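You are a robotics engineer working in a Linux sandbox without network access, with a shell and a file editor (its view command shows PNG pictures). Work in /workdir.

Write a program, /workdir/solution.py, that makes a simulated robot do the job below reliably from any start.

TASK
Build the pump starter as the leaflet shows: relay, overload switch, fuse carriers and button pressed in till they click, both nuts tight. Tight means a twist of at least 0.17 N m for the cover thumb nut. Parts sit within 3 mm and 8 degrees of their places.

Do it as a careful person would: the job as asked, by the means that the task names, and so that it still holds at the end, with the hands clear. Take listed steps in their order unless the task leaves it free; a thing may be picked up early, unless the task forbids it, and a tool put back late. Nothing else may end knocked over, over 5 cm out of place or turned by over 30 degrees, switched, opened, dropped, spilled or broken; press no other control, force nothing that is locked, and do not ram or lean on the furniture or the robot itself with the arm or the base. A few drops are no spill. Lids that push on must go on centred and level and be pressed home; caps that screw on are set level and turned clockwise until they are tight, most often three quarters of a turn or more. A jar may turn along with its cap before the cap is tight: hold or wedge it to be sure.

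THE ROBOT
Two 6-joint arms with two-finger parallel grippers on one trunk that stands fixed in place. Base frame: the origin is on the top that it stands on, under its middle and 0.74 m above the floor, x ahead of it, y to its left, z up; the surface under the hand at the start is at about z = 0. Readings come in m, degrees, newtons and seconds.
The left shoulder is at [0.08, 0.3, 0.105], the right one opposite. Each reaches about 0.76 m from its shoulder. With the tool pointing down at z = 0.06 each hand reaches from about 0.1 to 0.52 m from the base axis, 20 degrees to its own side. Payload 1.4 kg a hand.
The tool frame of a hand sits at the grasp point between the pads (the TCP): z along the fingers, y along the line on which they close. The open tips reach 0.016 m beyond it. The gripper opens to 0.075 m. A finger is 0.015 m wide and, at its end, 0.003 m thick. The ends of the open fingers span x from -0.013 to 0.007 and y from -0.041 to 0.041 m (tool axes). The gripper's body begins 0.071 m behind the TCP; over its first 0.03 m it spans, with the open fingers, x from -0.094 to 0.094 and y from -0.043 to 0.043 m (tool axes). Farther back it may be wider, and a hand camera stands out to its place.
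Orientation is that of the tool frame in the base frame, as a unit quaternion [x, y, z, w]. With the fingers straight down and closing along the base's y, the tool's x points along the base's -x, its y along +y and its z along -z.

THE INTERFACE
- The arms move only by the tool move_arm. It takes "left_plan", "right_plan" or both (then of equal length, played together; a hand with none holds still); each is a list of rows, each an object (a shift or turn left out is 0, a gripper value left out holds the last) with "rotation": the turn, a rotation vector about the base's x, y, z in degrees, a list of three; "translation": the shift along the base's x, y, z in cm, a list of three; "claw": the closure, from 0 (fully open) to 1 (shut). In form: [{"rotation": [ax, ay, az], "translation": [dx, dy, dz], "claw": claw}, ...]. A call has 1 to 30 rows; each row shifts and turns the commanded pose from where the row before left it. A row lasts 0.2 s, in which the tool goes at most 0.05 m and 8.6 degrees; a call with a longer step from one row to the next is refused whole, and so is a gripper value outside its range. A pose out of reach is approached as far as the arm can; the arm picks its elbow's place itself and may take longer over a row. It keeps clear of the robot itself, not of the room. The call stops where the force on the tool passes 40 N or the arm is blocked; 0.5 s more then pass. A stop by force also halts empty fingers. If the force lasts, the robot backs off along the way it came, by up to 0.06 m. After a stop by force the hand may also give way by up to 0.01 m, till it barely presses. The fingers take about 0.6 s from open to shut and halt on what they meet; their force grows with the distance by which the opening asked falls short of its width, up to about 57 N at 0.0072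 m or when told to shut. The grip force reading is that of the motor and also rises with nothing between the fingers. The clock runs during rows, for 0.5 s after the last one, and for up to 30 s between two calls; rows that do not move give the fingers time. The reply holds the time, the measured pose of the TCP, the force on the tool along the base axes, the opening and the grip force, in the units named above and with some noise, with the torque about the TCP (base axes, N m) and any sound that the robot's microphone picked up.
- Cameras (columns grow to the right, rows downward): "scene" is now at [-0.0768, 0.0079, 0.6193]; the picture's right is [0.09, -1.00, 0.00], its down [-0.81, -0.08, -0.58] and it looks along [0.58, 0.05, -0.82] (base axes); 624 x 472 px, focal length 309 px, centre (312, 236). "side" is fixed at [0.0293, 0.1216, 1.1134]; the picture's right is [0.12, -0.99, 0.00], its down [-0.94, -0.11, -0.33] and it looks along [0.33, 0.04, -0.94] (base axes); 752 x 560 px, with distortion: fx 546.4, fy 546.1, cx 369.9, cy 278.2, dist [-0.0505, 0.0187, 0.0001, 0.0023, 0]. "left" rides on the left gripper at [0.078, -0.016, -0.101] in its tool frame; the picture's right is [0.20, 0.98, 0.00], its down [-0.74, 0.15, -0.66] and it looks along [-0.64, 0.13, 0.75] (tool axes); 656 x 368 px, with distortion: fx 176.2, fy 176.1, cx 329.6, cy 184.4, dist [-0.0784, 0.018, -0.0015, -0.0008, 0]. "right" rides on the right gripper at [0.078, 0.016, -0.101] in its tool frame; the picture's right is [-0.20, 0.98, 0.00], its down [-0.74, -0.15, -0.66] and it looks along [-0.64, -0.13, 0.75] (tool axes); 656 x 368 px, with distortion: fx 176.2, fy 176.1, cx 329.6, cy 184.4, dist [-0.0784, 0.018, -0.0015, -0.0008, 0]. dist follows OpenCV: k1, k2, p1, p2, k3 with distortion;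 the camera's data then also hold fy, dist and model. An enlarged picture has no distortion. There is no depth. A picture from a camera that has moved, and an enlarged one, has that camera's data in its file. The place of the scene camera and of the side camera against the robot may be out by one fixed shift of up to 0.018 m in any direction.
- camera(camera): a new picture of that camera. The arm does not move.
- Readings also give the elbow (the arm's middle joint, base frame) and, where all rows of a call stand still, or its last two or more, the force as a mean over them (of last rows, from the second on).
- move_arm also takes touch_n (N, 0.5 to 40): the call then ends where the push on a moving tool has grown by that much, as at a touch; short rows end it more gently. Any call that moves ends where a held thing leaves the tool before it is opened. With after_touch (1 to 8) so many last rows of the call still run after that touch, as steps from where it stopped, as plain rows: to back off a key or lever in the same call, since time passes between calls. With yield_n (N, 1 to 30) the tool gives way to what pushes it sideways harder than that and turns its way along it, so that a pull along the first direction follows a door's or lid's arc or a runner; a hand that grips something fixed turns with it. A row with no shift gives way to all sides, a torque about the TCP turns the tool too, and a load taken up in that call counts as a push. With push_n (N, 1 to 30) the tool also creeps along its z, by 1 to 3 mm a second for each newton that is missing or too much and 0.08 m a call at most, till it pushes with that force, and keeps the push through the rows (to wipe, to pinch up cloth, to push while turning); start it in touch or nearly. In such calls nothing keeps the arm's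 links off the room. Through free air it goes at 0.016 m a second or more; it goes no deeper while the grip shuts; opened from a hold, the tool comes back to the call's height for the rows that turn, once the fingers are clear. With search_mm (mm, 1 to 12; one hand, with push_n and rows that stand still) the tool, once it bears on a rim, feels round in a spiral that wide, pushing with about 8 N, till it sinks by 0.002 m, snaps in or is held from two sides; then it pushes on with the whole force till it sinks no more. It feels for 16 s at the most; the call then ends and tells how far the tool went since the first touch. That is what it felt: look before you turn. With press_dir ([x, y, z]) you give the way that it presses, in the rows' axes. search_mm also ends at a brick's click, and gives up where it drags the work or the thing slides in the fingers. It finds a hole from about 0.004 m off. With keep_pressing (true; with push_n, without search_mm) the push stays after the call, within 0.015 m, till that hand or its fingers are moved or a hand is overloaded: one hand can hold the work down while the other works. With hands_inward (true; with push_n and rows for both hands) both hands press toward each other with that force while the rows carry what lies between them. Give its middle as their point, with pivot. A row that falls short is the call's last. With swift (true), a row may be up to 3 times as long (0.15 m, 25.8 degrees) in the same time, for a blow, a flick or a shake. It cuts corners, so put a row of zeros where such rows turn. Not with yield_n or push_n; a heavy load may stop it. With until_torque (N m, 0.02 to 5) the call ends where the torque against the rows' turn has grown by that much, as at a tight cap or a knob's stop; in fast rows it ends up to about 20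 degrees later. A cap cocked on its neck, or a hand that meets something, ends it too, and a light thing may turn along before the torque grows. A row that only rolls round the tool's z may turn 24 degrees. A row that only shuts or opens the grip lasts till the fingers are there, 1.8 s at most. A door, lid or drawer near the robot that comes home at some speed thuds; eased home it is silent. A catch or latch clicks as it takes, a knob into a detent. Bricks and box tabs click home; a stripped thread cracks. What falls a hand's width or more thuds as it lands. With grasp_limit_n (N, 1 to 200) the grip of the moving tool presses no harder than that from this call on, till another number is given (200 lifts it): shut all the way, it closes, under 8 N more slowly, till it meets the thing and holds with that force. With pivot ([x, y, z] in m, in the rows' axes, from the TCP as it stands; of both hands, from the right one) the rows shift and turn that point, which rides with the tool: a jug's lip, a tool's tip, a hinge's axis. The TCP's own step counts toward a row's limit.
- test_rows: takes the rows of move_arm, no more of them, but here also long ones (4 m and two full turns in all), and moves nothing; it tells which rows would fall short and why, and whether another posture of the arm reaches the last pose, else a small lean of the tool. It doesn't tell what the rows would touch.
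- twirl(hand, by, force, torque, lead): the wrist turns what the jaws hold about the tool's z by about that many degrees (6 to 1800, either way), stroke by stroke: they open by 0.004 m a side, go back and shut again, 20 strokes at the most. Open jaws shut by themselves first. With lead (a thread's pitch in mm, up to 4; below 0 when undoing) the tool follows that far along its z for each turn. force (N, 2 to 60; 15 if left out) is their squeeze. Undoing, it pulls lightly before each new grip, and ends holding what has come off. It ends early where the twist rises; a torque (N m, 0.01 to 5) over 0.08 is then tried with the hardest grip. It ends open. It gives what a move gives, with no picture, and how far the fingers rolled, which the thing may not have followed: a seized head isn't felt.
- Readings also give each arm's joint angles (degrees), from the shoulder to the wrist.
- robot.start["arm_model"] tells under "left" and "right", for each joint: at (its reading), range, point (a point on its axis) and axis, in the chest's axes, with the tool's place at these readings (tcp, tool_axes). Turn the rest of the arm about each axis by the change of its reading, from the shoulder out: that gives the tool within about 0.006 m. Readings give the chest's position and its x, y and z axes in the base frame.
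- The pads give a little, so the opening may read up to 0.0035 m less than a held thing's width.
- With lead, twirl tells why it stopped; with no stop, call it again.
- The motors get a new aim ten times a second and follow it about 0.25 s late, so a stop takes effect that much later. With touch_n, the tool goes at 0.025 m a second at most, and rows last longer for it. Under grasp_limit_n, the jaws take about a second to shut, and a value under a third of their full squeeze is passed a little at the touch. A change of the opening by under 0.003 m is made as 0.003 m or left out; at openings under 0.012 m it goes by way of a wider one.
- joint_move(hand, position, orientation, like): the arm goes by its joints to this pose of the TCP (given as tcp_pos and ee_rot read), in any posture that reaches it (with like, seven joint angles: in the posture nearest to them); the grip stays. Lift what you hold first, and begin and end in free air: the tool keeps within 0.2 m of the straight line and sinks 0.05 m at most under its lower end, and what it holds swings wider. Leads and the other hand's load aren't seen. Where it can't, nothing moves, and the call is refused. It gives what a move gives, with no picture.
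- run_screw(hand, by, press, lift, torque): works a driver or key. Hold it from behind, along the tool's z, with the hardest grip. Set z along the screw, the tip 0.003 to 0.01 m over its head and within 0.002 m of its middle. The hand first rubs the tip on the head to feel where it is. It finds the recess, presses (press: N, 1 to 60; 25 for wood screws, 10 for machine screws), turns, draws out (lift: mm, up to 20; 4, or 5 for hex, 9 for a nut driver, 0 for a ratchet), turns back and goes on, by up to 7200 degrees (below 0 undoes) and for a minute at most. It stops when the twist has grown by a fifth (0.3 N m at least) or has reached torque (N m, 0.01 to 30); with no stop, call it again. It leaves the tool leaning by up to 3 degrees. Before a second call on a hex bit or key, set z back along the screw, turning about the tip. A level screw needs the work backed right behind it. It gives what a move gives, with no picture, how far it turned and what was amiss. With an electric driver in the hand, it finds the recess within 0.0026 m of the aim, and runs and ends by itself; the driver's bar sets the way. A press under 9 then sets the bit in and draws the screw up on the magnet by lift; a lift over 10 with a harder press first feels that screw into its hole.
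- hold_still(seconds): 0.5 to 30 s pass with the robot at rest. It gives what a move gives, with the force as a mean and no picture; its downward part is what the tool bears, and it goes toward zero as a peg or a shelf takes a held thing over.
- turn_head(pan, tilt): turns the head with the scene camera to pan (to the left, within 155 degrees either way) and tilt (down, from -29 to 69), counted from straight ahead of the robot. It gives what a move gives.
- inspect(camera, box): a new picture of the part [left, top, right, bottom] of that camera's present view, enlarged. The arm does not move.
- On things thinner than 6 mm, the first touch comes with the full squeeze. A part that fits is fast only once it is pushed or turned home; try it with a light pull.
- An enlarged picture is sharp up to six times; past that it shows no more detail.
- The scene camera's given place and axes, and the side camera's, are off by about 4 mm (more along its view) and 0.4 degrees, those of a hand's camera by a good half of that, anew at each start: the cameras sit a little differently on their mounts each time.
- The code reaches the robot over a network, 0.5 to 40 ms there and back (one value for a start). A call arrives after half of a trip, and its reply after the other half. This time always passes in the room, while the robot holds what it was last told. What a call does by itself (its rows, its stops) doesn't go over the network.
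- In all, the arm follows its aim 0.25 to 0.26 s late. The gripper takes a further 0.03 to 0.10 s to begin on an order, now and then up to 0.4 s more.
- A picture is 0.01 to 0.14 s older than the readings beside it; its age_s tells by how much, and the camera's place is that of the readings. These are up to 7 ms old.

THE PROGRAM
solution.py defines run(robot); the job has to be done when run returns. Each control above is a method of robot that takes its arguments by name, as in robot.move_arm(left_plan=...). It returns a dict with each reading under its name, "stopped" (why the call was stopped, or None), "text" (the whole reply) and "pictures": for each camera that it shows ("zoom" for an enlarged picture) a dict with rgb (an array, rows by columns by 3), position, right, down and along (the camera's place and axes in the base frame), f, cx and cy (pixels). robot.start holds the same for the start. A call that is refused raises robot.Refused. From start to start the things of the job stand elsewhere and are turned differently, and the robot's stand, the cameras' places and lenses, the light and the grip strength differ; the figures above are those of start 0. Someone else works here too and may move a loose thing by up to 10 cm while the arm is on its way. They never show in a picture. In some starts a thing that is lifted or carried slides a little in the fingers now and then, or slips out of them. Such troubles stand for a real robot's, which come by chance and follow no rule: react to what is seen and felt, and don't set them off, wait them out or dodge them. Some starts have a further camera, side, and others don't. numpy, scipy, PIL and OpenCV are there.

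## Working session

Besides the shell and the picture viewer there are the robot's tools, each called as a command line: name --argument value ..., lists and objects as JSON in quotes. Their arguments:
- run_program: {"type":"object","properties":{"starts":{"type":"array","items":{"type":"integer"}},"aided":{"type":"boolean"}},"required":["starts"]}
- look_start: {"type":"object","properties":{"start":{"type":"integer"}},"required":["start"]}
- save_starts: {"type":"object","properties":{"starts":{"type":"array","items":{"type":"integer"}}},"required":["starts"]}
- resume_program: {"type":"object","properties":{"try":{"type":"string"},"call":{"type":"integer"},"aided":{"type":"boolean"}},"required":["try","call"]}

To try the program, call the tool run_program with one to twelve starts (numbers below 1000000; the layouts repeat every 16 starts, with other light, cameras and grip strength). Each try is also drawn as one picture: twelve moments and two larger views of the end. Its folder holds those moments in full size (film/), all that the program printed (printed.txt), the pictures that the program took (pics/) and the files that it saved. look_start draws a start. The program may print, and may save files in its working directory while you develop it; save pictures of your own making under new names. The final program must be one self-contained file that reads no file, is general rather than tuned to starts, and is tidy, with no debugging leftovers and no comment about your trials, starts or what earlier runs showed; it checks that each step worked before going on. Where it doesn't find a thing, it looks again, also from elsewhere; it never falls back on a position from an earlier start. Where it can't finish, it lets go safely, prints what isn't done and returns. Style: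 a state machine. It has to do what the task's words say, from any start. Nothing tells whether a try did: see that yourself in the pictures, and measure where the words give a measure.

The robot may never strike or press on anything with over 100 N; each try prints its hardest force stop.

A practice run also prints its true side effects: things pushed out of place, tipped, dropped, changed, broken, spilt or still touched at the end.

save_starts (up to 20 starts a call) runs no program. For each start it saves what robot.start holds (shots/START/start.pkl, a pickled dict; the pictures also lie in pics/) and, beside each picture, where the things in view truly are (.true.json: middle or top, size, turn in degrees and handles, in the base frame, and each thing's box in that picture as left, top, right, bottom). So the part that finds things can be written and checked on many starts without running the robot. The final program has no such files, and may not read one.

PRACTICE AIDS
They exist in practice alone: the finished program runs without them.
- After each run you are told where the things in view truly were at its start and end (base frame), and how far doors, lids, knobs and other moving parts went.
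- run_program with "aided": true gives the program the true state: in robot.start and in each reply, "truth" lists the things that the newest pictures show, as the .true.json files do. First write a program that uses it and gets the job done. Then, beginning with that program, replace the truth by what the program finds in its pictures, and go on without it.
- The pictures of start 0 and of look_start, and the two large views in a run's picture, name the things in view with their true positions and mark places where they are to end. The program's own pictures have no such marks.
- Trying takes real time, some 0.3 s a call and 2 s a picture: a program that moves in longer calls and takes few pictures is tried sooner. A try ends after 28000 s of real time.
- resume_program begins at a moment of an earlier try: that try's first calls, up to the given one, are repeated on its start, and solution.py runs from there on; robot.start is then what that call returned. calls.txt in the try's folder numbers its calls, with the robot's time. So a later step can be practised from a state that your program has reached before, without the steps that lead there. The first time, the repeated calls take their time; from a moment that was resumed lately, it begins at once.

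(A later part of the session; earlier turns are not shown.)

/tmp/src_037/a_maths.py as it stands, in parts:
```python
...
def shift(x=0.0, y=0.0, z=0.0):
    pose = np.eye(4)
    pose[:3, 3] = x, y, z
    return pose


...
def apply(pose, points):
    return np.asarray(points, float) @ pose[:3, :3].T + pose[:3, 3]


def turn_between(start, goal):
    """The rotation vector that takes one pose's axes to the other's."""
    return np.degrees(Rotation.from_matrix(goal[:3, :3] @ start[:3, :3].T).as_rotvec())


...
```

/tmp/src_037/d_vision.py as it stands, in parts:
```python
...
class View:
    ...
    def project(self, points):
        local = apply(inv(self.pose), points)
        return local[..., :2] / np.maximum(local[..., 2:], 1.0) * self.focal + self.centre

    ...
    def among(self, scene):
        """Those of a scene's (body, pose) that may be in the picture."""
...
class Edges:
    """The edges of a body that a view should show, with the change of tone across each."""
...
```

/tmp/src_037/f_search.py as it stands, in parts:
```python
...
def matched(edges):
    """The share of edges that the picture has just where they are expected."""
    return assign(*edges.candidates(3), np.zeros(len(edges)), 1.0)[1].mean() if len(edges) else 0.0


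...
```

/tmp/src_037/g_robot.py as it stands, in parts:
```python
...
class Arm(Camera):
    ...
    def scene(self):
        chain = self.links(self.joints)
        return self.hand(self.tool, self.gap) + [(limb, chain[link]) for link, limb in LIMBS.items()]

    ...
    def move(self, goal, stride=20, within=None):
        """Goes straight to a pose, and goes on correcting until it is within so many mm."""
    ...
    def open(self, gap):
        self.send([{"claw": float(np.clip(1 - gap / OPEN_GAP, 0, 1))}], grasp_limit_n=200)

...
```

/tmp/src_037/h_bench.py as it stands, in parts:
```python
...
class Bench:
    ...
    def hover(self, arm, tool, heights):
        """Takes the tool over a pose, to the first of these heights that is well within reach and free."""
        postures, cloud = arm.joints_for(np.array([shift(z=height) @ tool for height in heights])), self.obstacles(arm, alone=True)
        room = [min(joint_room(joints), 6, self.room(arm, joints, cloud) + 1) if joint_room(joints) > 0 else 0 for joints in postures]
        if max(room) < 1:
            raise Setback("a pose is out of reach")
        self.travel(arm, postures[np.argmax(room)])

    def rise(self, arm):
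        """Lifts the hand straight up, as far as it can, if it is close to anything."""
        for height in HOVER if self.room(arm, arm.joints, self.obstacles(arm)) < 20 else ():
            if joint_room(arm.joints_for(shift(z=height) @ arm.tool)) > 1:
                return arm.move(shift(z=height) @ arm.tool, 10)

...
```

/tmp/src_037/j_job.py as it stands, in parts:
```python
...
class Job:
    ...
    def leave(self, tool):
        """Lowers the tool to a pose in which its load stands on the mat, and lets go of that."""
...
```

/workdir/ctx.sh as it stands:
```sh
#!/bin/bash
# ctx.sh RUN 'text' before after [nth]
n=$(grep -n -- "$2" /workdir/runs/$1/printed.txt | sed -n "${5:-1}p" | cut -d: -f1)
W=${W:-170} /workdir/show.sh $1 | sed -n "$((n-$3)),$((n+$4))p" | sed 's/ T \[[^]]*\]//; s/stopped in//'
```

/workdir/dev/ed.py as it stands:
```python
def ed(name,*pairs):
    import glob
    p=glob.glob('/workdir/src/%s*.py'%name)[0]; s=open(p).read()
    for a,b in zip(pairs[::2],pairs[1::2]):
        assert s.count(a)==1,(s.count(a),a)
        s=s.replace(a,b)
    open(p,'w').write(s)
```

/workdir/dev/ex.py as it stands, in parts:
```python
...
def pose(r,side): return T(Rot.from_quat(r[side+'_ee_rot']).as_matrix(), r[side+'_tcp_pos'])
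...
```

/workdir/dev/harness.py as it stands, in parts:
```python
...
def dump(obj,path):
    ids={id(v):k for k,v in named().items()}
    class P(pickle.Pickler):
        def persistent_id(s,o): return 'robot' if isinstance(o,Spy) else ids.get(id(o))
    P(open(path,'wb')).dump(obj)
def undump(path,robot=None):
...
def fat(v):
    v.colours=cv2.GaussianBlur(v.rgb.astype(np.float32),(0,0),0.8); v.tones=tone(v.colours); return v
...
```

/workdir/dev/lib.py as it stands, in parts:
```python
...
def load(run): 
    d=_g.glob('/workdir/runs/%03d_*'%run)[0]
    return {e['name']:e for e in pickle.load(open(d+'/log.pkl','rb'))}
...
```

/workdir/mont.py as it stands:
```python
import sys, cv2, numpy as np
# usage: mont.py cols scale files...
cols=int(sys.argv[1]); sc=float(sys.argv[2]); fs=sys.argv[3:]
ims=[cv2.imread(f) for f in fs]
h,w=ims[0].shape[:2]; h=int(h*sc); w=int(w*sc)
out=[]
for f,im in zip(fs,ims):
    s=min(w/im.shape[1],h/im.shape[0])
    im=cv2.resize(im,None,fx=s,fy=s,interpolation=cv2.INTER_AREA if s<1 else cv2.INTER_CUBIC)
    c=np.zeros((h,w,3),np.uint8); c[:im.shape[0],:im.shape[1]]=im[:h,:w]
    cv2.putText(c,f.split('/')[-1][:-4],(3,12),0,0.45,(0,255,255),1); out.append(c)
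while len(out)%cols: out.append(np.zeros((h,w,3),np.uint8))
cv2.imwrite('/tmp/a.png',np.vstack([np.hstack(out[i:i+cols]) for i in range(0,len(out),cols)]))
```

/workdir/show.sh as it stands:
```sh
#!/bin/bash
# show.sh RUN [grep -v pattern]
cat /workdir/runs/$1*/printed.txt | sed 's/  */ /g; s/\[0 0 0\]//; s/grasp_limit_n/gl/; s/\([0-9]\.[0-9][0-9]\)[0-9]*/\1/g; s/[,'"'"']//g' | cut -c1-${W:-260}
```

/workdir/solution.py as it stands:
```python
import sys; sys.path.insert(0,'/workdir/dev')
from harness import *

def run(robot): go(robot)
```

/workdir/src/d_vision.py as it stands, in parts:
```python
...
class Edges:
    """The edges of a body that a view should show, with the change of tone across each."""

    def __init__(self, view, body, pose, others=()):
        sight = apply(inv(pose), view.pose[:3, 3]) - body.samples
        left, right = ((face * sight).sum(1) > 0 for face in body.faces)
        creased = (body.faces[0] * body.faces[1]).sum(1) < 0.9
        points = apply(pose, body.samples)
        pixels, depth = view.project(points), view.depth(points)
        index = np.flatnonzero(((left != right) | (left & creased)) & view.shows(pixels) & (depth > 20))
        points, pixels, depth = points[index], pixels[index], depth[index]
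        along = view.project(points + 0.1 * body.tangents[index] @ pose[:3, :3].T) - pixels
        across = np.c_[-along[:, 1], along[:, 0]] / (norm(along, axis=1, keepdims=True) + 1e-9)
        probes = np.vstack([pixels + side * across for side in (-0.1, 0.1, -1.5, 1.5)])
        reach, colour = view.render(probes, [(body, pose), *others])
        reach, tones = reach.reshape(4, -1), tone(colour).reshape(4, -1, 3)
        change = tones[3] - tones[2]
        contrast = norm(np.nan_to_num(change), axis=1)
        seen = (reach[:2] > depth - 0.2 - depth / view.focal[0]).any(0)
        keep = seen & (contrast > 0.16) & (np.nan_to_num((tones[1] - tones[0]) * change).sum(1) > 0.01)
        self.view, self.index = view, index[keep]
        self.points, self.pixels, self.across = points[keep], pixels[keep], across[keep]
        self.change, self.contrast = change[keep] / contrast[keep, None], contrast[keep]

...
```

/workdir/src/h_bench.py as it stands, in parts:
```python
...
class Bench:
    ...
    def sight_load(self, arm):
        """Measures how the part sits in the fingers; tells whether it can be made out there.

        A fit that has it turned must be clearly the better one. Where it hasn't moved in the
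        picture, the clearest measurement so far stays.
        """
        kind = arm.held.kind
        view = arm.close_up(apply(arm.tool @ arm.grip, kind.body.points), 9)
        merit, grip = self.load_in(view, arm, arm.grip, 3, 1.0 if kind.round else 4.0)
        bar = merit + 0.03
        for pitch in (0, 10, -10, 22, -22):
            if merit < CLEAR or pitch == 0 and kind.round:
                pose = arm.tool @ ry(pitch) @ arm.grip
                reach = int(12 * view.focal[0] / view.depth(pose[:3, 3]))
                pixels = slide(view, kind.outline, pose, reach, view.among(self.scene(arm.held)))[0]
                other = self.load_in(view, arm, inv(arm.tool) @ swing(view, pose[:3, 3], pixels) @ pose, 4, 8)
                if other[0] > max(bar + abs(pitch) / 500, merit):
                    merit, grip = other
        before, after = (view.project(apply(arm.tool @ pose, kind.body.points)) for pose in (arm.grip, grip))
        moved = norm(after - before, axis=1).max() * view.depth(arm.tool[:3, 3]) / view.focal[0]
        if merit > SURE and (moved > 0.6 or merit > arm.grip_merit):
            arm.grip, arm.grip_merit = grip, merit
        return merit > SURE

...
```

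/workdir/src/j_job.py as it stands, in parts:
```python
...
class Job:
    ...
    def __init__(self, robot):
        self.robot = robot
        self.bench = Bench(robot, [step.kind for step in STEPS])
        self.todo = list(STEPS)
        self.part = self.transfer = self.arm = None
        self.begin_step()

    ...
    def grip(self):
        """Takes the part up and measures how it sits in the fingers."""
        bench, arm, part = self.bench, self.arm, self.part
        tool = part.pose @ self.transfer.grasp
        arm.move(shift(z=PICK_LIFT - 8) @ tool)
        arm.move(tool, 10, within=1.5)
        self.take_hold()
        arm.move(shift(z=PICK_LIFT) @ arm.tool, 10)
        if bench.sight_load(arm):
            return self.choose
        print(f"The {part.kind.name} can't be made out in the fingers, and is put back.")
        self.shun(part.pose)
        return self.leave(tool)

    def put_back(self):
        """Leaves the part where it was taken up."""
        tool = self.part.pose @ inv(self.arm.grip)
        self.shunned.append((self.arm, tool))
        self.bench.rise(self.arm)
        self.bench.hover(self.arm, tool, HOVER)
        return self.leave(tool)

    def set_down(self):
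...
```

```bash
cd /workdir; D=runs/037_start35/fits; python mont.py 3 0.62 $D/0092_2*.jpg $D/0097_3*.jpg $D/0097_7*.jpg $D/0100_8*.jpg $D/0100_2*.jpg $D/0097_4*.jpg; grep -E 'APPROACH relay|SET_DOWN relay|PRESENT relay' runs/03[23]_start{3,19}/printed.txt 2>/dev/null | cut -c1-120;  ./ctx.sh 037_start42 'fingers missed' 12 4 | cut -c1-140
```

```text
runs/033_start19/printed.txt:[83] 348s APPROACH relay right cost 40 final False tilt 90
runs/033_start19/printed.txt:[95] 403s SET_DOWN relay right cost 32 final False tilt 90
runs/033_start19/printed.txt:[103] 437s APPROACH relay left cost 21 final False tilt 53
runs/033_start19/printed.txt:[114] 475s SET_DOWN relay left cost 17 final False tilt 53
runs/033_start19/printed.txt:[122] 506s APPROACH relay right cost 9 final True tilt 0
runs/033_start19/printed.txt:[138] 538s PRESENT relay right cost 9 final True tilt 0
 fit 0283_3_fuse 0.85 [-0.07 0.25 0.46 0.23 2.46 0.3 ] 
The fuse carrier is in place.
[283] 973s CHOOSE fuse carrier 
[283] 982s APPROACH fuse carrier left cost 24 final False tilt 53
 #284 l n1  [0.30] {gl: 200} -> t484 [-137.7 503.3 184.5] F [0.08 0.23 -0.19] g52.2/0 
 #285 r n30 [-486.7 -369.1 118.5] -> t491 [-141.4 -499.3 185.2] F [1.3 1.9 -2.0] g18.3/0 
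 #286 l n20 [ 485. -183.5 -118.4] -> t496 [347.9 321.6 65.5] F [1.6 1.9 1.1] g52.2/0 
 fit 0288_4_fuse 0.95 [-1.37 -0.39 0.12 0.3 -0.03 -0.05] 
[288] 995s GRIP fuse carrier 
 #289 l n2 [ -0.2 -3. -30.5] -> t497 [347.9 319.1 35.3] F [-4.6 -4.7 -0.8] g52.2/0 
 #290 l n4 [ -3.4 2.7 -24.5] -> t499 [344.7 319.7 12.2] F [-0.4 0.0 1.0] g52.2/0 
 #291 l n1  [1.0] {gl: 45.0} -> t500 [343.2 320. 10.7] F [-0.33 -0.35 0.07] g0.0/0 
Setback: the fingers missed the fuse carrier
[291] 999s RECOVER fuse carrier 
 #292 l n1  [0.45] {gl: 200} -> t501 [343.2 319.9 10.7] F [-0.32 -0.2 0.0] g40.8/0 
 #293 l n7 [ 2.3 -1.1 58.4] -> t503 [344.7 319. 67.3] F [0.2 0.1 -4.1] g40.8/0 
[295] 1006s CHOOSE fuse carrier 
```

View /tmp/a.png

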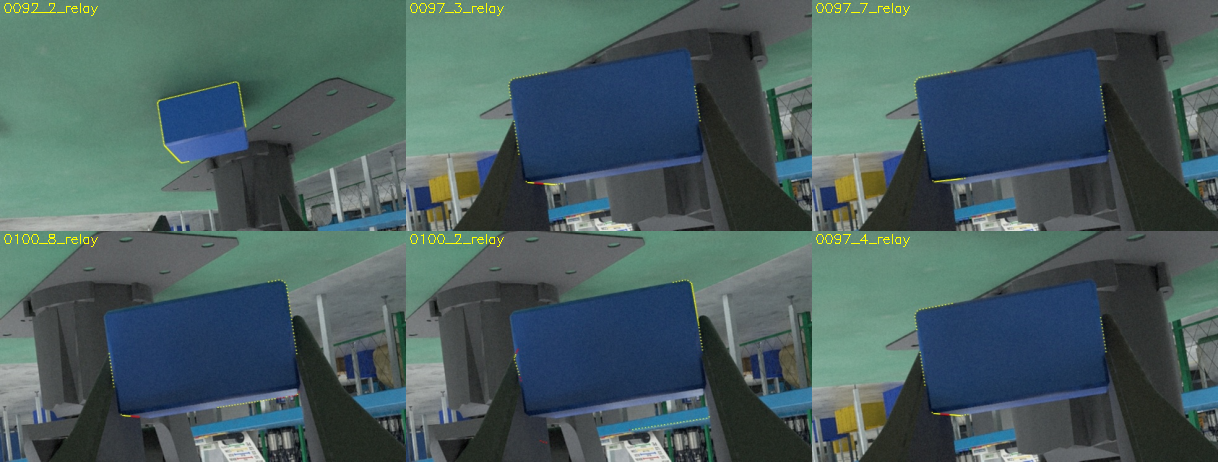

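```bash
cd /workdir/dev; export OMP_NUM_THREADS=1 OPENBLAS_NUM_THREADS=1; cat > t20.py <<'E'
from harness import *
# refit loads / parts with the full scene of the next saved state
import random
random.seed(1); rows=[]
files=[f for D in sorted(glob.glob('/workdir/runs/037_*')) for f in sorted(glob.glob(D+'/st/*.pkl'))]
out=[]
for D in sorted(glob.glob('/workdir/runs/037_*')):
    L=open(D+'/printed.txt').read().splitlines(); k=0
    for i,l in enumerate(L):
        if l.startswith('['):
            k+=1
            if re.match(r'\[\d+\] \d+s (CHOOSE|GRIP|INSERT)',l) and L[i-1].startswith('      fit'):
                j=i-1
                while L[j].startswith('      fit'): j-=1
                fs=[x.split()[1] for x in L[j+1:i] if 'hous' not in x and 'lid' not in x]
                if not fs or not any(n in fs[0] for n in ('relay','overl','fuse','termi','butto')): continue
                if random.random()>0.3 and not ('start35' in D and i>60): continue
                job,_=undump(glob.glob(D+'/st/*_%03d.pkl'%k)[0]); d=undump(glob.glob(D+'/fits/'+fs[0]+'*.pkl')[0]); v=fat(d['view'])
                if job.part.kind is not d['kind']: continue
                oth=v.among(job.bench.scene(job.part)); e=Edges(v,d['kind'].outline,d['pose'],oth)
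                out.append((D[-2:]+'/'+fs[0],len(e),matched(e)))
pickle.dump(out,open(sys.argv[1],'wb'))
E
python t20.py /tmp/e0.pkl; python - <<'E'
from ed import ed
ed('d_','''        change = tones[3] - tones[2]
''','''        opposite = tones[[1, 0, 3, 2]]
        tones = np.where(np.isnan(tones) & (norm(opposite[..., 1:], axis=2, keepdims=True) > 0.5), opposite * X, tones)
        change = tones[3] - tones[2]
''','''    """The edges of a body that a view should show, with the change of tone across each."""
''','''    """The edges of a body that a view should show, with the change of tone across each.

    Beside a vivid colour, what is of unknown colour counts as grey; elsewhere it gives no edge.
    """
''')
ed('h_','if other[0] > max(bar + abs(pitch) / 500, merit):','if other[0] > max(bar + norm(turn_between(arm.grip, other[1])) / 150, merit):')
ed('j_','''        tool = part.pose @ self.transfer.grasp
        arm.move(shift(z=PICK_LIFT - 8) @ tool)
''','''        tool = self.taken_at = part.pose @ self.transfer.grasp
        arm.move(shift(z=PICK_LIFT - 8) @ tool)
''','''        tool = self.part.pose @ inv(self.arm.grip)
        self.shunned.append((self.arm, tool))
        self.bench.rise(self.arm)
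        self.bench.hover(self.arm, tool, HOVER)
        return self.leave(tool)
''','''        self.shunned.append((self.arm, self.taken_at))
        self.bench.rise(self.arm)
        self.bench.hover(self.arm, self.taken_at, HOVER)
        return self.leave(self.taken_at)
''','self.part = self.transfer = self.arm = None','self.part = self.transfer = self.arm = self.taken_at = self.goal = None')
E
python t20.py /tmp/e1.pkl; python - <<'E'
import pickle
a,b=(pickle.load(open('/tmp/e%d.pkl'%i,'rb')) for i in (0,1)); print(len(a))
for x,y in zip(a,b):
    if abs(x[1]-y[1])>8: print(x[0],x[1],'%.2f'%x[2],'->',y[1],'%.2f'%y[2])
E
```

```text
138
35/0088_1_relay 176 0.93 -> 246 0.94
35/0092_2_relay 162 0.93 -> 247 0.93
35/0097_3_relay 81 0.74 -> 192 0.82
35/0100_8_relay 91 0.72 -> 192 0.82
44/0088_3_relay 307 0.85 -> 333 0.84
46/0118_3_relay 290 0.90 -> 313 0.89
```

```bash
cd /workdir; for d in runs/037_*; do echo -n "$(grep -c 'heard: snap' $d/printed.txt)/$(grep -c RETRY $d/printed.txt)/$(grep -c 'TIGHTEN' $d/printed.txt) "; done; echo; grep -h RETRY runs/037_*/printed.txt | cut -d' ' -f4- | cut -c1-70; grep -h 'heard' runs/037_*/printed.txt | grep -v snap; ls runs/037_start29 runs/037_start29/film; ls dev/*.png dev/*.jpg pics 2>/dev/null | head -20
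```

```text
5/2/35 5/1/36 5/2/32 5/1/35 5/1/30 0/0/0 5/0/35 5/0/32 5/1/36 5/0/30 5/0/35 5/2/32 
grommet [-1.31 -2.33 21.12 -0.57 14.99  0.09]
grommet [ 3.09  0.43 20.11 -0.85 -0.78  0.08]
cover [ 2.54 -2.28 19.97 -0.77 -0.73  0.07]
terminal block [ 0.1  -2.39  8.95 -0.75 -0.07 -0.17]
terminal block [-0.32 -1.62  8.48 -0.67 -0.07 -0.  ]
grommet [ 0.54  0.2  19.39 -1.34  0.32  0.27]
cover [ 0.5   0.24 20.39 -0.55 -0.34 -0.01]
grommet [  2.2    0.54  21.84   0.15 -14.64  -0.13]
grommet [ 2.41  0.23 19.56  0.5  -1.04 -0.1 ]
grommet [ 0.44  0.74 25.65  0.92 13.74 -0.01]
runs/037_start29:
calls.txt
film
film.png
fits
pics
printed.txt
solution.py
st

runs/037_start29/film:
00_0s.png
01_18s.png
02_81s.png
03_133s.png
04_194s.png
05_307s.png
06_437s.png
07_667s.png
08_787s.png
09_930s.png
10_1148s.png
11_1295s.png
pics:
```

```bash
cd /workdir; ls runs | head -20; ls runs/002*/pics | head -30; ls runs/002* runs/003* | head -30
```

```text
002_start14
003_start14
004_start14
005_start14
006_start14
006_start30
007_start14
008_start0
008_start1
008_start2
008_start3
008_start4
008_start5
008_start6
008_start7
009_start14
010_start0
011_start0
012_start0
013_start0
000_left.json
000_left.png
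000_right.json
000_right.png
000_scene.json
000_scene.png
000_side.json
000_side.png
001_zoom.json
001_zoom.png
runs/002_start14:
calls.txt
film
film.png
pics
printed.txt
solution.py

runs/003_start14:
base.png
calls.txt
cover.png
film
film.png
leaf_00.png
leaf_01.png
leaf_02.png
leaf_10.png
leaf_11.png
leaf_12.png
leaf_20.png
leaf_21.png
leaf_22.png
leaf_all.png
pics
printed.txt
solution.py
```

```bash
cd /workdir; python -c "
import cv2
a=cv2.imread('runs/003_start14/leaf_all.png'); print(a.shape); s=1300/a.shape[1]; cv2.imwrite('/tmp/a.png',cv2.resize(a,None,fx=s,fy=s,interpolation=cv2.INTER_AREA if s<1 else cv2.INTER_CUBIC))"
```

```text
(472, 624, 3)
```

View /tmp/a.png

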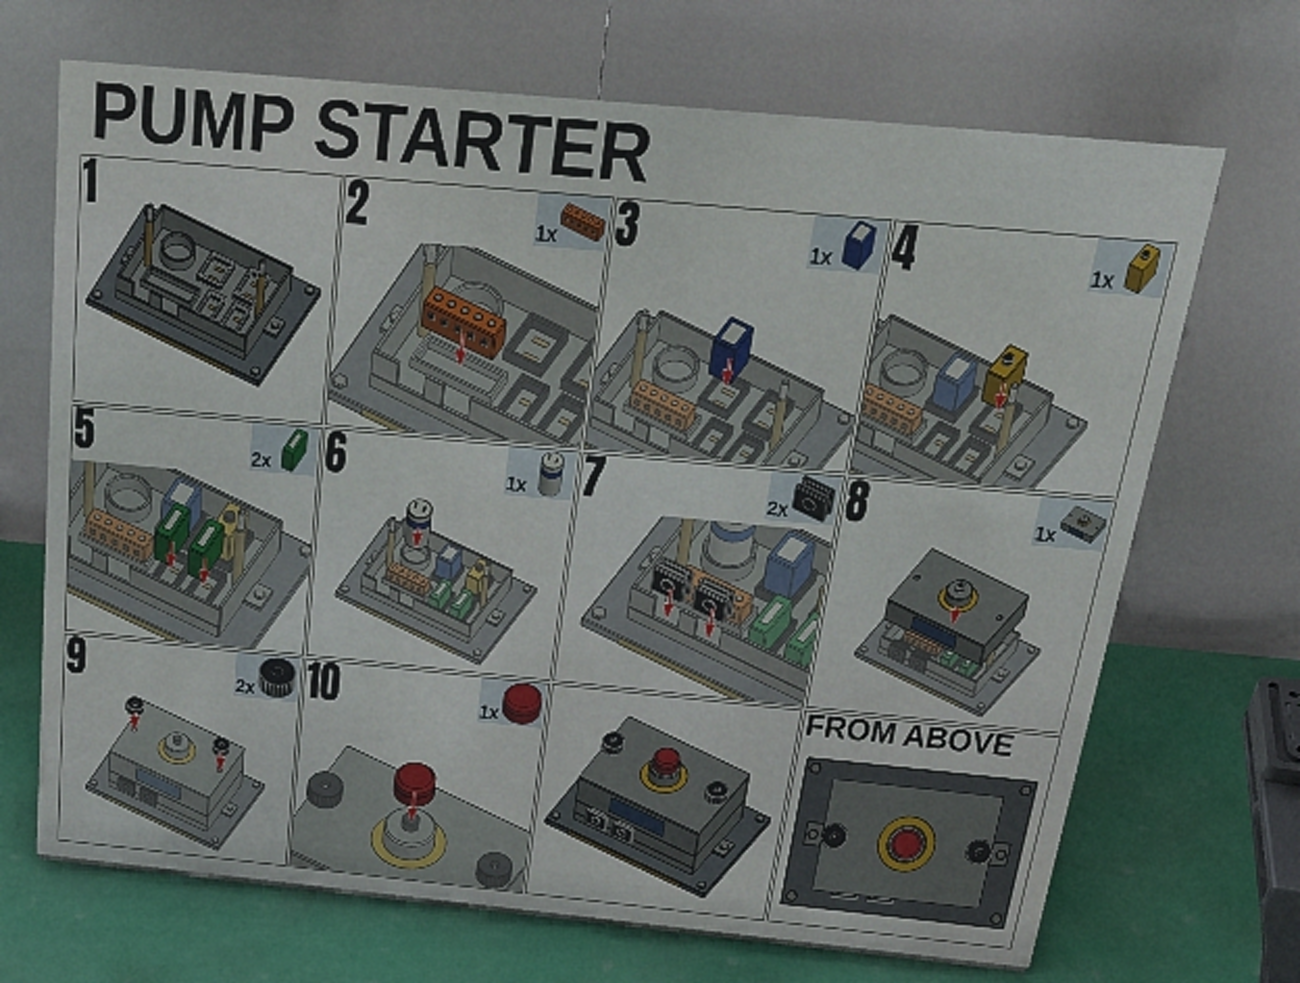

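```bash
cd /workdir/dev; export OMP_NUM_THREADS=1 OPENBLAS_NUM_THREADS=1; cat > t21.py <<'E'
from harness import *
# rectified views of both long faces of a part, from one start
def face(v,p,half,axis,sign,px=4):
    o=[i for i in range(3) if i!=axis]; u,w=np.meshgrid(np.arange(-half[o[0]]-2,half[o[0]]+2,1/px),np.arange(half[o[1]]+2,-half[o[1]]-2,-1/px))
    P=np.zeros((*u.shape,3)); P[...,axis]=sign*half[axis]; P[...,o[0]]=u*(-sign if axis==1 else sign); P[...,o[1]]=w
    return cv2.remap(v.rgb[...,::-1],*np.float32(v.project(apply(p,P.reshape(-1,3))).reshape(*u.shape,2)).transpose(2,0,1),cv2.INTER_CUBIC)
rows=[]
for name,axis,px in (('termi',1,3),('cover',1,1.2),('gromm',1,5)):
    ims=[]
    for D in sorted(glob.glob('/workdir/runs/03[37]_*')):
        best=None
        for f in sorted(glob.glob(D+'/fits/*%s*.pkl'%name))[:3]:
            d=undump(f); s=apply(inv(d['pose']),d['view'].pose[:3,3]); s/=norm(s)
            if d['merit']>0.6 and (best is None or abs(s[axis])>best[0]): best=abs(s[axis]),d,np.sign(s[axis])
        if best and best[0]>0.45: ims.append(cv2.resize(face(best[1]['view'],best[1]['pose'],best[1]['kind'].half,axis,best[2],px),(160,80)))
    print(name,len(ims)); ims=(ims+[np.zeros((80,160,3),np.uint8)]*16)[:16]; rows+=[np.hstack(ims[:8]),np.hstack(ims[8:])]
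cv2.imwrite('/tmp/a.png',(255*(np.vstack(rows)/255.)**0.7).astype(np.uint8))
E
python t21.py
```

```text
termi 0
cover 21
gromm 9
```

View /tmp/a.png

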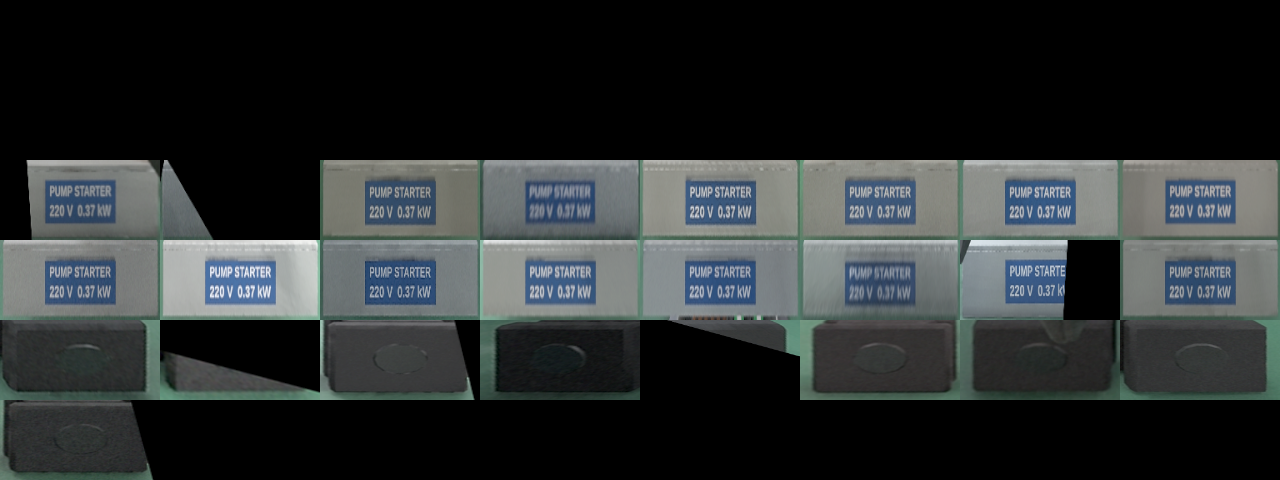

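```bash
cd /workdir; ls; cat build.sh; wc -l src/*.py; cat dev/t21.py; df -h /workdir | tail -1
```

```text
build.sh
ctx.sh
dev
dev.sh
ev.sh
mont.py
pics
runs
shots
show.sh
solution.py
src
start0
sum.sh
#!/bin/bash
cd /workdir; python - <<'P'
import glob
open('solution.py','w').write('\n\n\n'.join(open(f).read().strip('\n') for f in sorted(glob.glob('src/*.py')))+'\n')
P
python -m py_compile solution.py && wc -l solution.py
   110 src/a_maths.py
   129 src/b_solids.py
   174 src/c_models.py
   233 src/d_vision.py
   123 src/e_kinematics.py
   187 src/f_search.py
   280 src/g_robot.py
   394 src/h_bench.py
   233 src/i_plan.py
   445 src/j_job.py
  2308 total
from harness import *
# rectified views of both long faces of a part, from one start
def face(v,p,half,axis,sign,px=4):
    o=[i for i in range(3) if i!=axis]; u,w=np.meshgrid(np.arange(-half[o[0]]-2,half[o[0]]+2,1/px),np.arange(half[o[1]]+2,-half[o[1]]-2,-1/px))
    P=np.zeros((*u.shape,3)); P[...,axis]=sign*half[axis]; P[...,o[0]]=u*(-sign if axis==1 else sign); P[...,o[1]]=w
    return cv2.remap(v.rgb[...,::-1],*np.float32(v.project(apply(p,P.reshape(-1,3))).reshape(*u.shape,2)).transpose(2,0,1),cv2.INTER_CUBIC)
rows=[]
for name,axis,px in (('termi',1,3),('cover',1,1.2),('gromm',1,5)):
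    ims=[]
    for D in sorted(glob.glob('/workdir/runs/03[37]_*')):
        best=None
        for f in sorted(glob.glob(D+'/fits/*%s*.pkl'%name))[:3]:
            d=undump(f); s=apply(inv(d['pose']),d['view'].pose[:3,3]); s/=norm(s)
            if d['merit']>0.6 and (best is None or abs(s[axis])>best[0]): best=abs(s[axis]),d,np.sign(s[axis])
        if best and best[0]>0.45: ims.append(cv2.resize(face(best[1]['view'],best[1]['pose'],best[1]['kind'].half,axis,best[2],px),(160,80)))
    print(name,len(ims)); ims=(ims+[np.zeros((80,160,3),np.uint8)]*16)[:16]; rows+=[np.hstack(ims[:8]),np.hstack(ims[8:])]
cv2.imwrite('/tmp/a.png',(255*(np.vstack(rows)/255.)**0.7).astype(np.uint8))
/dev/vda        252G   26G   56G  32% /
```

```bash
cd /workdir; cat src/c_models.py; ls runs | tail -30; ls runs/037_start29*/fits | head -30
```

```text
# --------------------------------------------------------------------------------------------
# The things of the job
# --------------------------------------------------------------------------------------------

MAT_HUE, GREEN_HUE, NO_HUE, BLUE_HUE, YELLOW_HUE, ORANGE_HUE, RED_HUE = range(7)
GREY, FLOOR_GREY, DARK, BLACK = (175, 178, 180), (125, 126, 128), (62, 62, 68), (42, 42, 46)
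STEEL, GOLD, BRASS, WHITE = (135, 140, 160), (235, 195, 90), (215, 175, 75), (220, 220, 222)
BLUE, YELLOW, GREEN = (45, 90, 200), (215, 175, 40), (60, 180, 90)
ORANGE, RED, HOLE = (235, 125, 45), (205, 50, 55), (8, 8, 8)

# The housing's frame: origin on the mat under its middle, x to the right, y to the back.
FLOOR, WALL_TOP, NOTCH_FLOOR, STUD_TOP = 12.3, 41.0, 20.5, 96.7
STUDS, NOTCHES, FRONT_WALL = (-67.0, 67.0), (-48.0, -14.0), -51.5
BEVEL, FILM = 0.95, 0.01
CORE = np.array([9.7, 0, -8.2])  # a lower corner of the piece of a grommet that fills the notch


def housing_solids():
    solids = [block((-105, 105), (-70.1, 70.1), (0, 8.1), STEEL),
              block((-77, 77), (-52, 52), (8, FLOOR), FLOOR_GREY, traced=False),
              block((-78, 78), (50, 53.05), (6, WALL_TOP), GREY),
              block((-78, 78), (-53.05, -50), (6, NOTCH_FLOOR), GREY)]
    for span in ((-78, -58.1), (-37.9, -24.1), (-3.9, 78)):
        solids.append(block(span, (-53.05, -50), (NOTCH_FLOOR - 2, WALL_TOP), GREY))
    for side, stud in zip((-1, 1), STUDS):
        solids += [block((side * 75.05, side * 78), (-53.05, 53.05), (6, WALL_TOP), GREY),
                   lathe([(3.8, 12), (3.8, 76.5), (3.3, 77)], BRASS, (stud, 0), 16),
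                   lathe([(2.9, 75), (2.9, STUD_TOP - 2.6), (1.5, STUD_TOP)], WHITE, (stud, 0), 16),
                   block((side * 78, side * 95), (-11, 11), (8, 14))]
        solids += [lathe([(6, 8), (6, 12)], None, (side * 96, y), 8) for y in (-61.5, 61.5)]

    def wall(thickness, top):
        return [(0, FLOOR), (0, top - 1.3), (0.7, top), (thickness, top), (thickness, FLOOR)]

    for x, y, half_x, half_y in ((2, 26, 11, 14), (44, 27, 9, 16), (18, -23, 7, 18), (48, -23, 7, 18)):
        solids += rim(oblong(x, y, half_x + 0.7, half_y + 0.7), wall(2.45, 21.7), FLOOR_GREY)
        solids += [block((x - half_x / 2, x + half_x / 2), (v - 2, v + 2), (FLOOR - FILM, FLOOR + 0.7), GOLD)
                   for v in (y - half_y / 2, y + half_y / 2)]
    solids += rim(oblong(-31, -17, 27.5, 8.5), wall(3, 20.9), GREY)
    solids += rim(circle(-44, 25, 15.3), wall(3.2, 26.9), GREY)
    return solids


def case(half, colour):
    return block(*((-size, size) for size in half), colour, BEVEL)


def label(half_x, half_y, top):
    return block((-half_x, half_x), (-half_y, half_y), (top - FILM, top + 0.2), WHITE)


def terminal_solids():
    return [case((27, 8, 11), ORANGE)] + [lathe([(2.7, 11 - FILM), (2.7, 11.4)], STEEL, (x, 0), 12)
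                                          for x in (-20, -10, 0, 10, 20)]


def capacitor_solids():
    return [lathe([(14, -27.3), (15.15, -26.15), (15.15, 26.15), (14, 27.3)], WHITE, sides=36),
            lathe([(15.15 + FILM, 8.6), (15.15 + FILM, 18.5)], BLUE, sides=36), lathe([(9, 27), (9, 34)], sides=8)]


def grommet_solids():
    cheeks = [block((-13, 13), (side * 2.05, side * 6.1), (-11.45, 11.45), BLACK, BEVEL) for side in (-1, 1)]
    return cheeks + [block((-CORE[0], CORE[0]), (-3.5, 3.5), (CORE[2], 11.4), BLACK, 0.6)]


def cover_solids():
    return [block((-78, 78), (-53, 53), (-20.2, 20), GREY, 0.4), lathe([(25.9, 0), (25.9, 20 + FILM)], YELLOW, sides=36),
            lathe([(17.9, 20), (17.9, 34.8), (16.9, 35.8)], GREY, sides=36),
            lathe([(5.8, 35.8 - FILM), (5.8, 43.3), (5.4, 43.7)], DARK, sides=16),
            block((-35.1, 35.1), (-53 - FILM, 53 + FILM), (-12.7, 11.3), BLUE),
            *(lathe([(4, 0), (4, 20 + FILM)], HOLE, (stud, 0), 16) for stud in STUDS)]


def nut_solids():
    return [lathe([(11.77, -2.8), (11.77, 7.9), (11.17, 8.5)], BLACK, sides=36), lathe([(7.5, -8.5), (7.5, 0)], BLACK),
            lathe([(11.17, 0), (11.17, 8.5 + FILM)], (72, 72, 80), sides=36),
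            lathe([(3.3, 0), (3.3, 8.5 + 2 * FILM)], HOLE, sides=16)]


def leaflet_solids():
    def sheet(low, high, colour):
        return Solid(apply(shift(z=3) @ rx(-30), list(itertools.product((-210, 210), (0, 6), (low, high)))), colour)

    return [sheet(0, 110, (200, 198, 185)), sheet(110, 302, None)]


class Kind:
    """A sort of thing. Its frame is upright, in the middle of its main piece of these half sizes.

    patch: the height and size of the patch of its hue by which it is spotted. marked: a label, a
    knob or screws tell its top. lying: it is laid out on its side. handle: the half sizes and the
    height of the piece to grip, of which the fingers take bite.
    """

    def __init__(self, name, solids, half, hue, round_=False, marked=False, lying=False, spacing=1.0,
                 patch=None, handle=None, bite=15.0, squeeze=45.0):
        self.name, self.body, self.half = name, Body(solids, spacing), np.array(half, float)
        self.outline = Body(solids, 0.7 * spacing, relief=0.0)
        self.mark = marked and Body([Solid(solids[0].points, solids[0].colour, traced=False), *solids[1:]], relief=0.0)
        self.hue, self.round, self.marked, self.bite, self.squeeze = hue, round_, marked, bite, squeeze
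        self.radius = norm(self.body.points, axis=1).max()
        self.cloud = self.body.cloud(2.5 * spacing + 0.5)
        self.patch = patch or (min(half) * 1.3, np.median(half))
        self.handle = handle or (half, 0.0)
        self.rests = [shift(z=half[2])]
        if self.radius < 50:
            self.rests += [shift(z=half[0]) @ ry(90), shift(z=half[2]) @ rx(180)]
            self.rests += [] if round_ else [shift(z=half[1]) @ rx(90)]
        self.laid_out = self.rests[lying]


HOUSING = Kind("housing", housing_solids(), (78, 53, 0), NO_HUE, spacing=2.0, patch=(25, 60))
LEAFLET = Kind("leaflet", leaflet_solids(), (210, 0, 0), NO_HUE, spacing=6.0)
TERMINAL = Kind("terminal block", terminal_solids(), (27, 8, 11), ORANGE_HUE, marked=True, bite=10.5)
RELAY = Kind("relay", [case((11, 14, 19), BLUE), label(7, 10, 19)], (11, 14, 19), BLUE_HUE,
             marked=True, lying=True)
OVERLOAD = Kind("overload switch", [case((9, 16, 17), YELLOW),
                                    lathe([(4.4, 17 - FILM), (4.4, 21.7), (4, 22.1)], BLACK, sides=16)],
                (9, 16, 17), YELLOW_HUE, marked=True, lying=True)
FUSE = Kind("fuse carrier", [case((7, 18, 15), GREEN), label(3.1, 11.1, 15)], (7, 18, 15), GREEN_HUE,
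            marked=True, lying=True, bite=14)
CAPACITOR = Kind("capacitor", capacitor_solids(), (15, 15, 27.3), NO_HUE, round_=True, patch=(40, 15), bite=19)
GROMMET = Kind("grommet", grommet_solids(), (13, 6, 11.5), NO_HUE, bite=12, squeeze=25)
COVER = Kind("cover", cover_solids(), (78, 53, 20), YELLOW_HUE, spacing=2.0, patch=(40, 24),
             handle=((17.9, 17.9, 7.9), 27.9), bite=12.3)
NUT = Kind("thumb nut", nut_solids(), (12, 12, 8.5), NO_HUE, round_=True, bite=11.5)
BUTTON = Kind("button", [lathe([(13, -8), (14, -7), (14, 6.3), (12, 8)], RED)], (14, 14, 8), RED_HUE,
              round_=True, bite=11)
NUT_IN_SHADOW = Body(nut_solids()[:2], 0.7, relief=0.0)
STUD_RING = 2.7, 5.3  # the radius of the dark ring under a stud's tip, and its height over the nut's seat


class Step:
    """One step of the leaflet: a kind of part and its seat in the housing's frame.

    entry: how far it goes down from where it first meets its seat. lift: how high above the seat
    it is clear of what is round it. finish: the state that takes it from there.
    """

    def __init__(self, kind, place, entry, lift, finish):
        self.kind, self.entry, self.lift, self.finish = kind, entry, lift, finish
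        self.seat = shift(*place) @ shift(z=kind.half[2])


COVER_TOP = 80.3
STEPS = [Step(TERMINAL, (-31, -17, FLOOR), 8.6, 36, "seat"),
         Step(RELAY, (2, 26, FLOOR), 9.4, 36, "click"),
         Step(OVERLOAD, (44, 27, FLOOR), 9.4, 36, "click"),
         Step(FUSE, (18, -23, FLOOR), 9.4, 36, "click"),
         Step(FUSE, (48, -23, FLOOR), 9.4, 36, "click"),
         Step(CAPACITOR, (-44, 25, FLOOR), 14.6, 36, "seat"),
         *(Step(GROMMET, (notch, FRONT_WALL, WALL_TOP - 23), 19.7, 36, "seat") for notch in NOTCHES),
         Step(COVER, (0, 0, COVER_TOP - 40), 18.5, 66, "seat"),
         *(Step(NUT, (stud, 0, COVER_TOP - 0.5), 15.2, 28, "thread") for stud in STUDS),
         Step(BUTTON, (0, 0, COVER_TOP + 15.8), 8.2, 25, "click")]


class Thing:
    """One thing on the bench. Its pose is where it was last seen; known says that this still holds.

    belief is how much speaks for its mark being at the top of that pose. tumbled says that it
    may have fallen onto another side since.
    """

    def __init__(self, kind):
        self.kind, self.pose, self.known, self.fitted, self.belief = kind, None, False, False, 0.0
        self.tumbled = False

    def place(self, pose):
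        self.pose, self.known, self.tumbled = pose, True, False

    def lose(self, tumbled=False):
        self.known, self.fitted, self.tumbled = False, False, self.tumbled or tumbled
031_start25
031_start27
032_start3
033_start16
033_start18
033_start19
033_start20
033_start21
033_start22
033_start23
033_start24
033_start25
033_start26
033_start27
033_start28
034_start26
035_start26
036_start24
037_start29
037_start31
037_start32
037_start33
037_start34
037_start35
037_start36
037_start39
037_start40
037_start42
037_start44
037_start46
0026_1_hous.jpg
0026_1_hous.pkl
0028_2_hous.jpg
0028_2_hous.pkl
0031_3_hous.jpg
0031_3_hous.pkl
0033_4_hous.jpg
0033_4_hous.pkl
0035_5_hous.jpg
0035_5_hous.pkl
0037_6_hous.jpg
0037_6_hous.pkl
0042_7_hous.jpg
0042_7_hous.pkl
0044_8_hous.jpg
0044_8_hous.pkl
0046_9_hous.jpg
0046_9_hous.pkl
0048_0_hous.jpg
0048_0_hous.pkl
0050_1_hous.jpg
0050_1_hous.pkl
0052_2_hous.jpg
0052_2_hous.pkl
0056_3_termi.jpg
0056_3_termi.pkl
0056_4_thumb.jpg
0056_4_thumb.pkl
0063_5_termi.jpg
0063_5_termi.pkl
```

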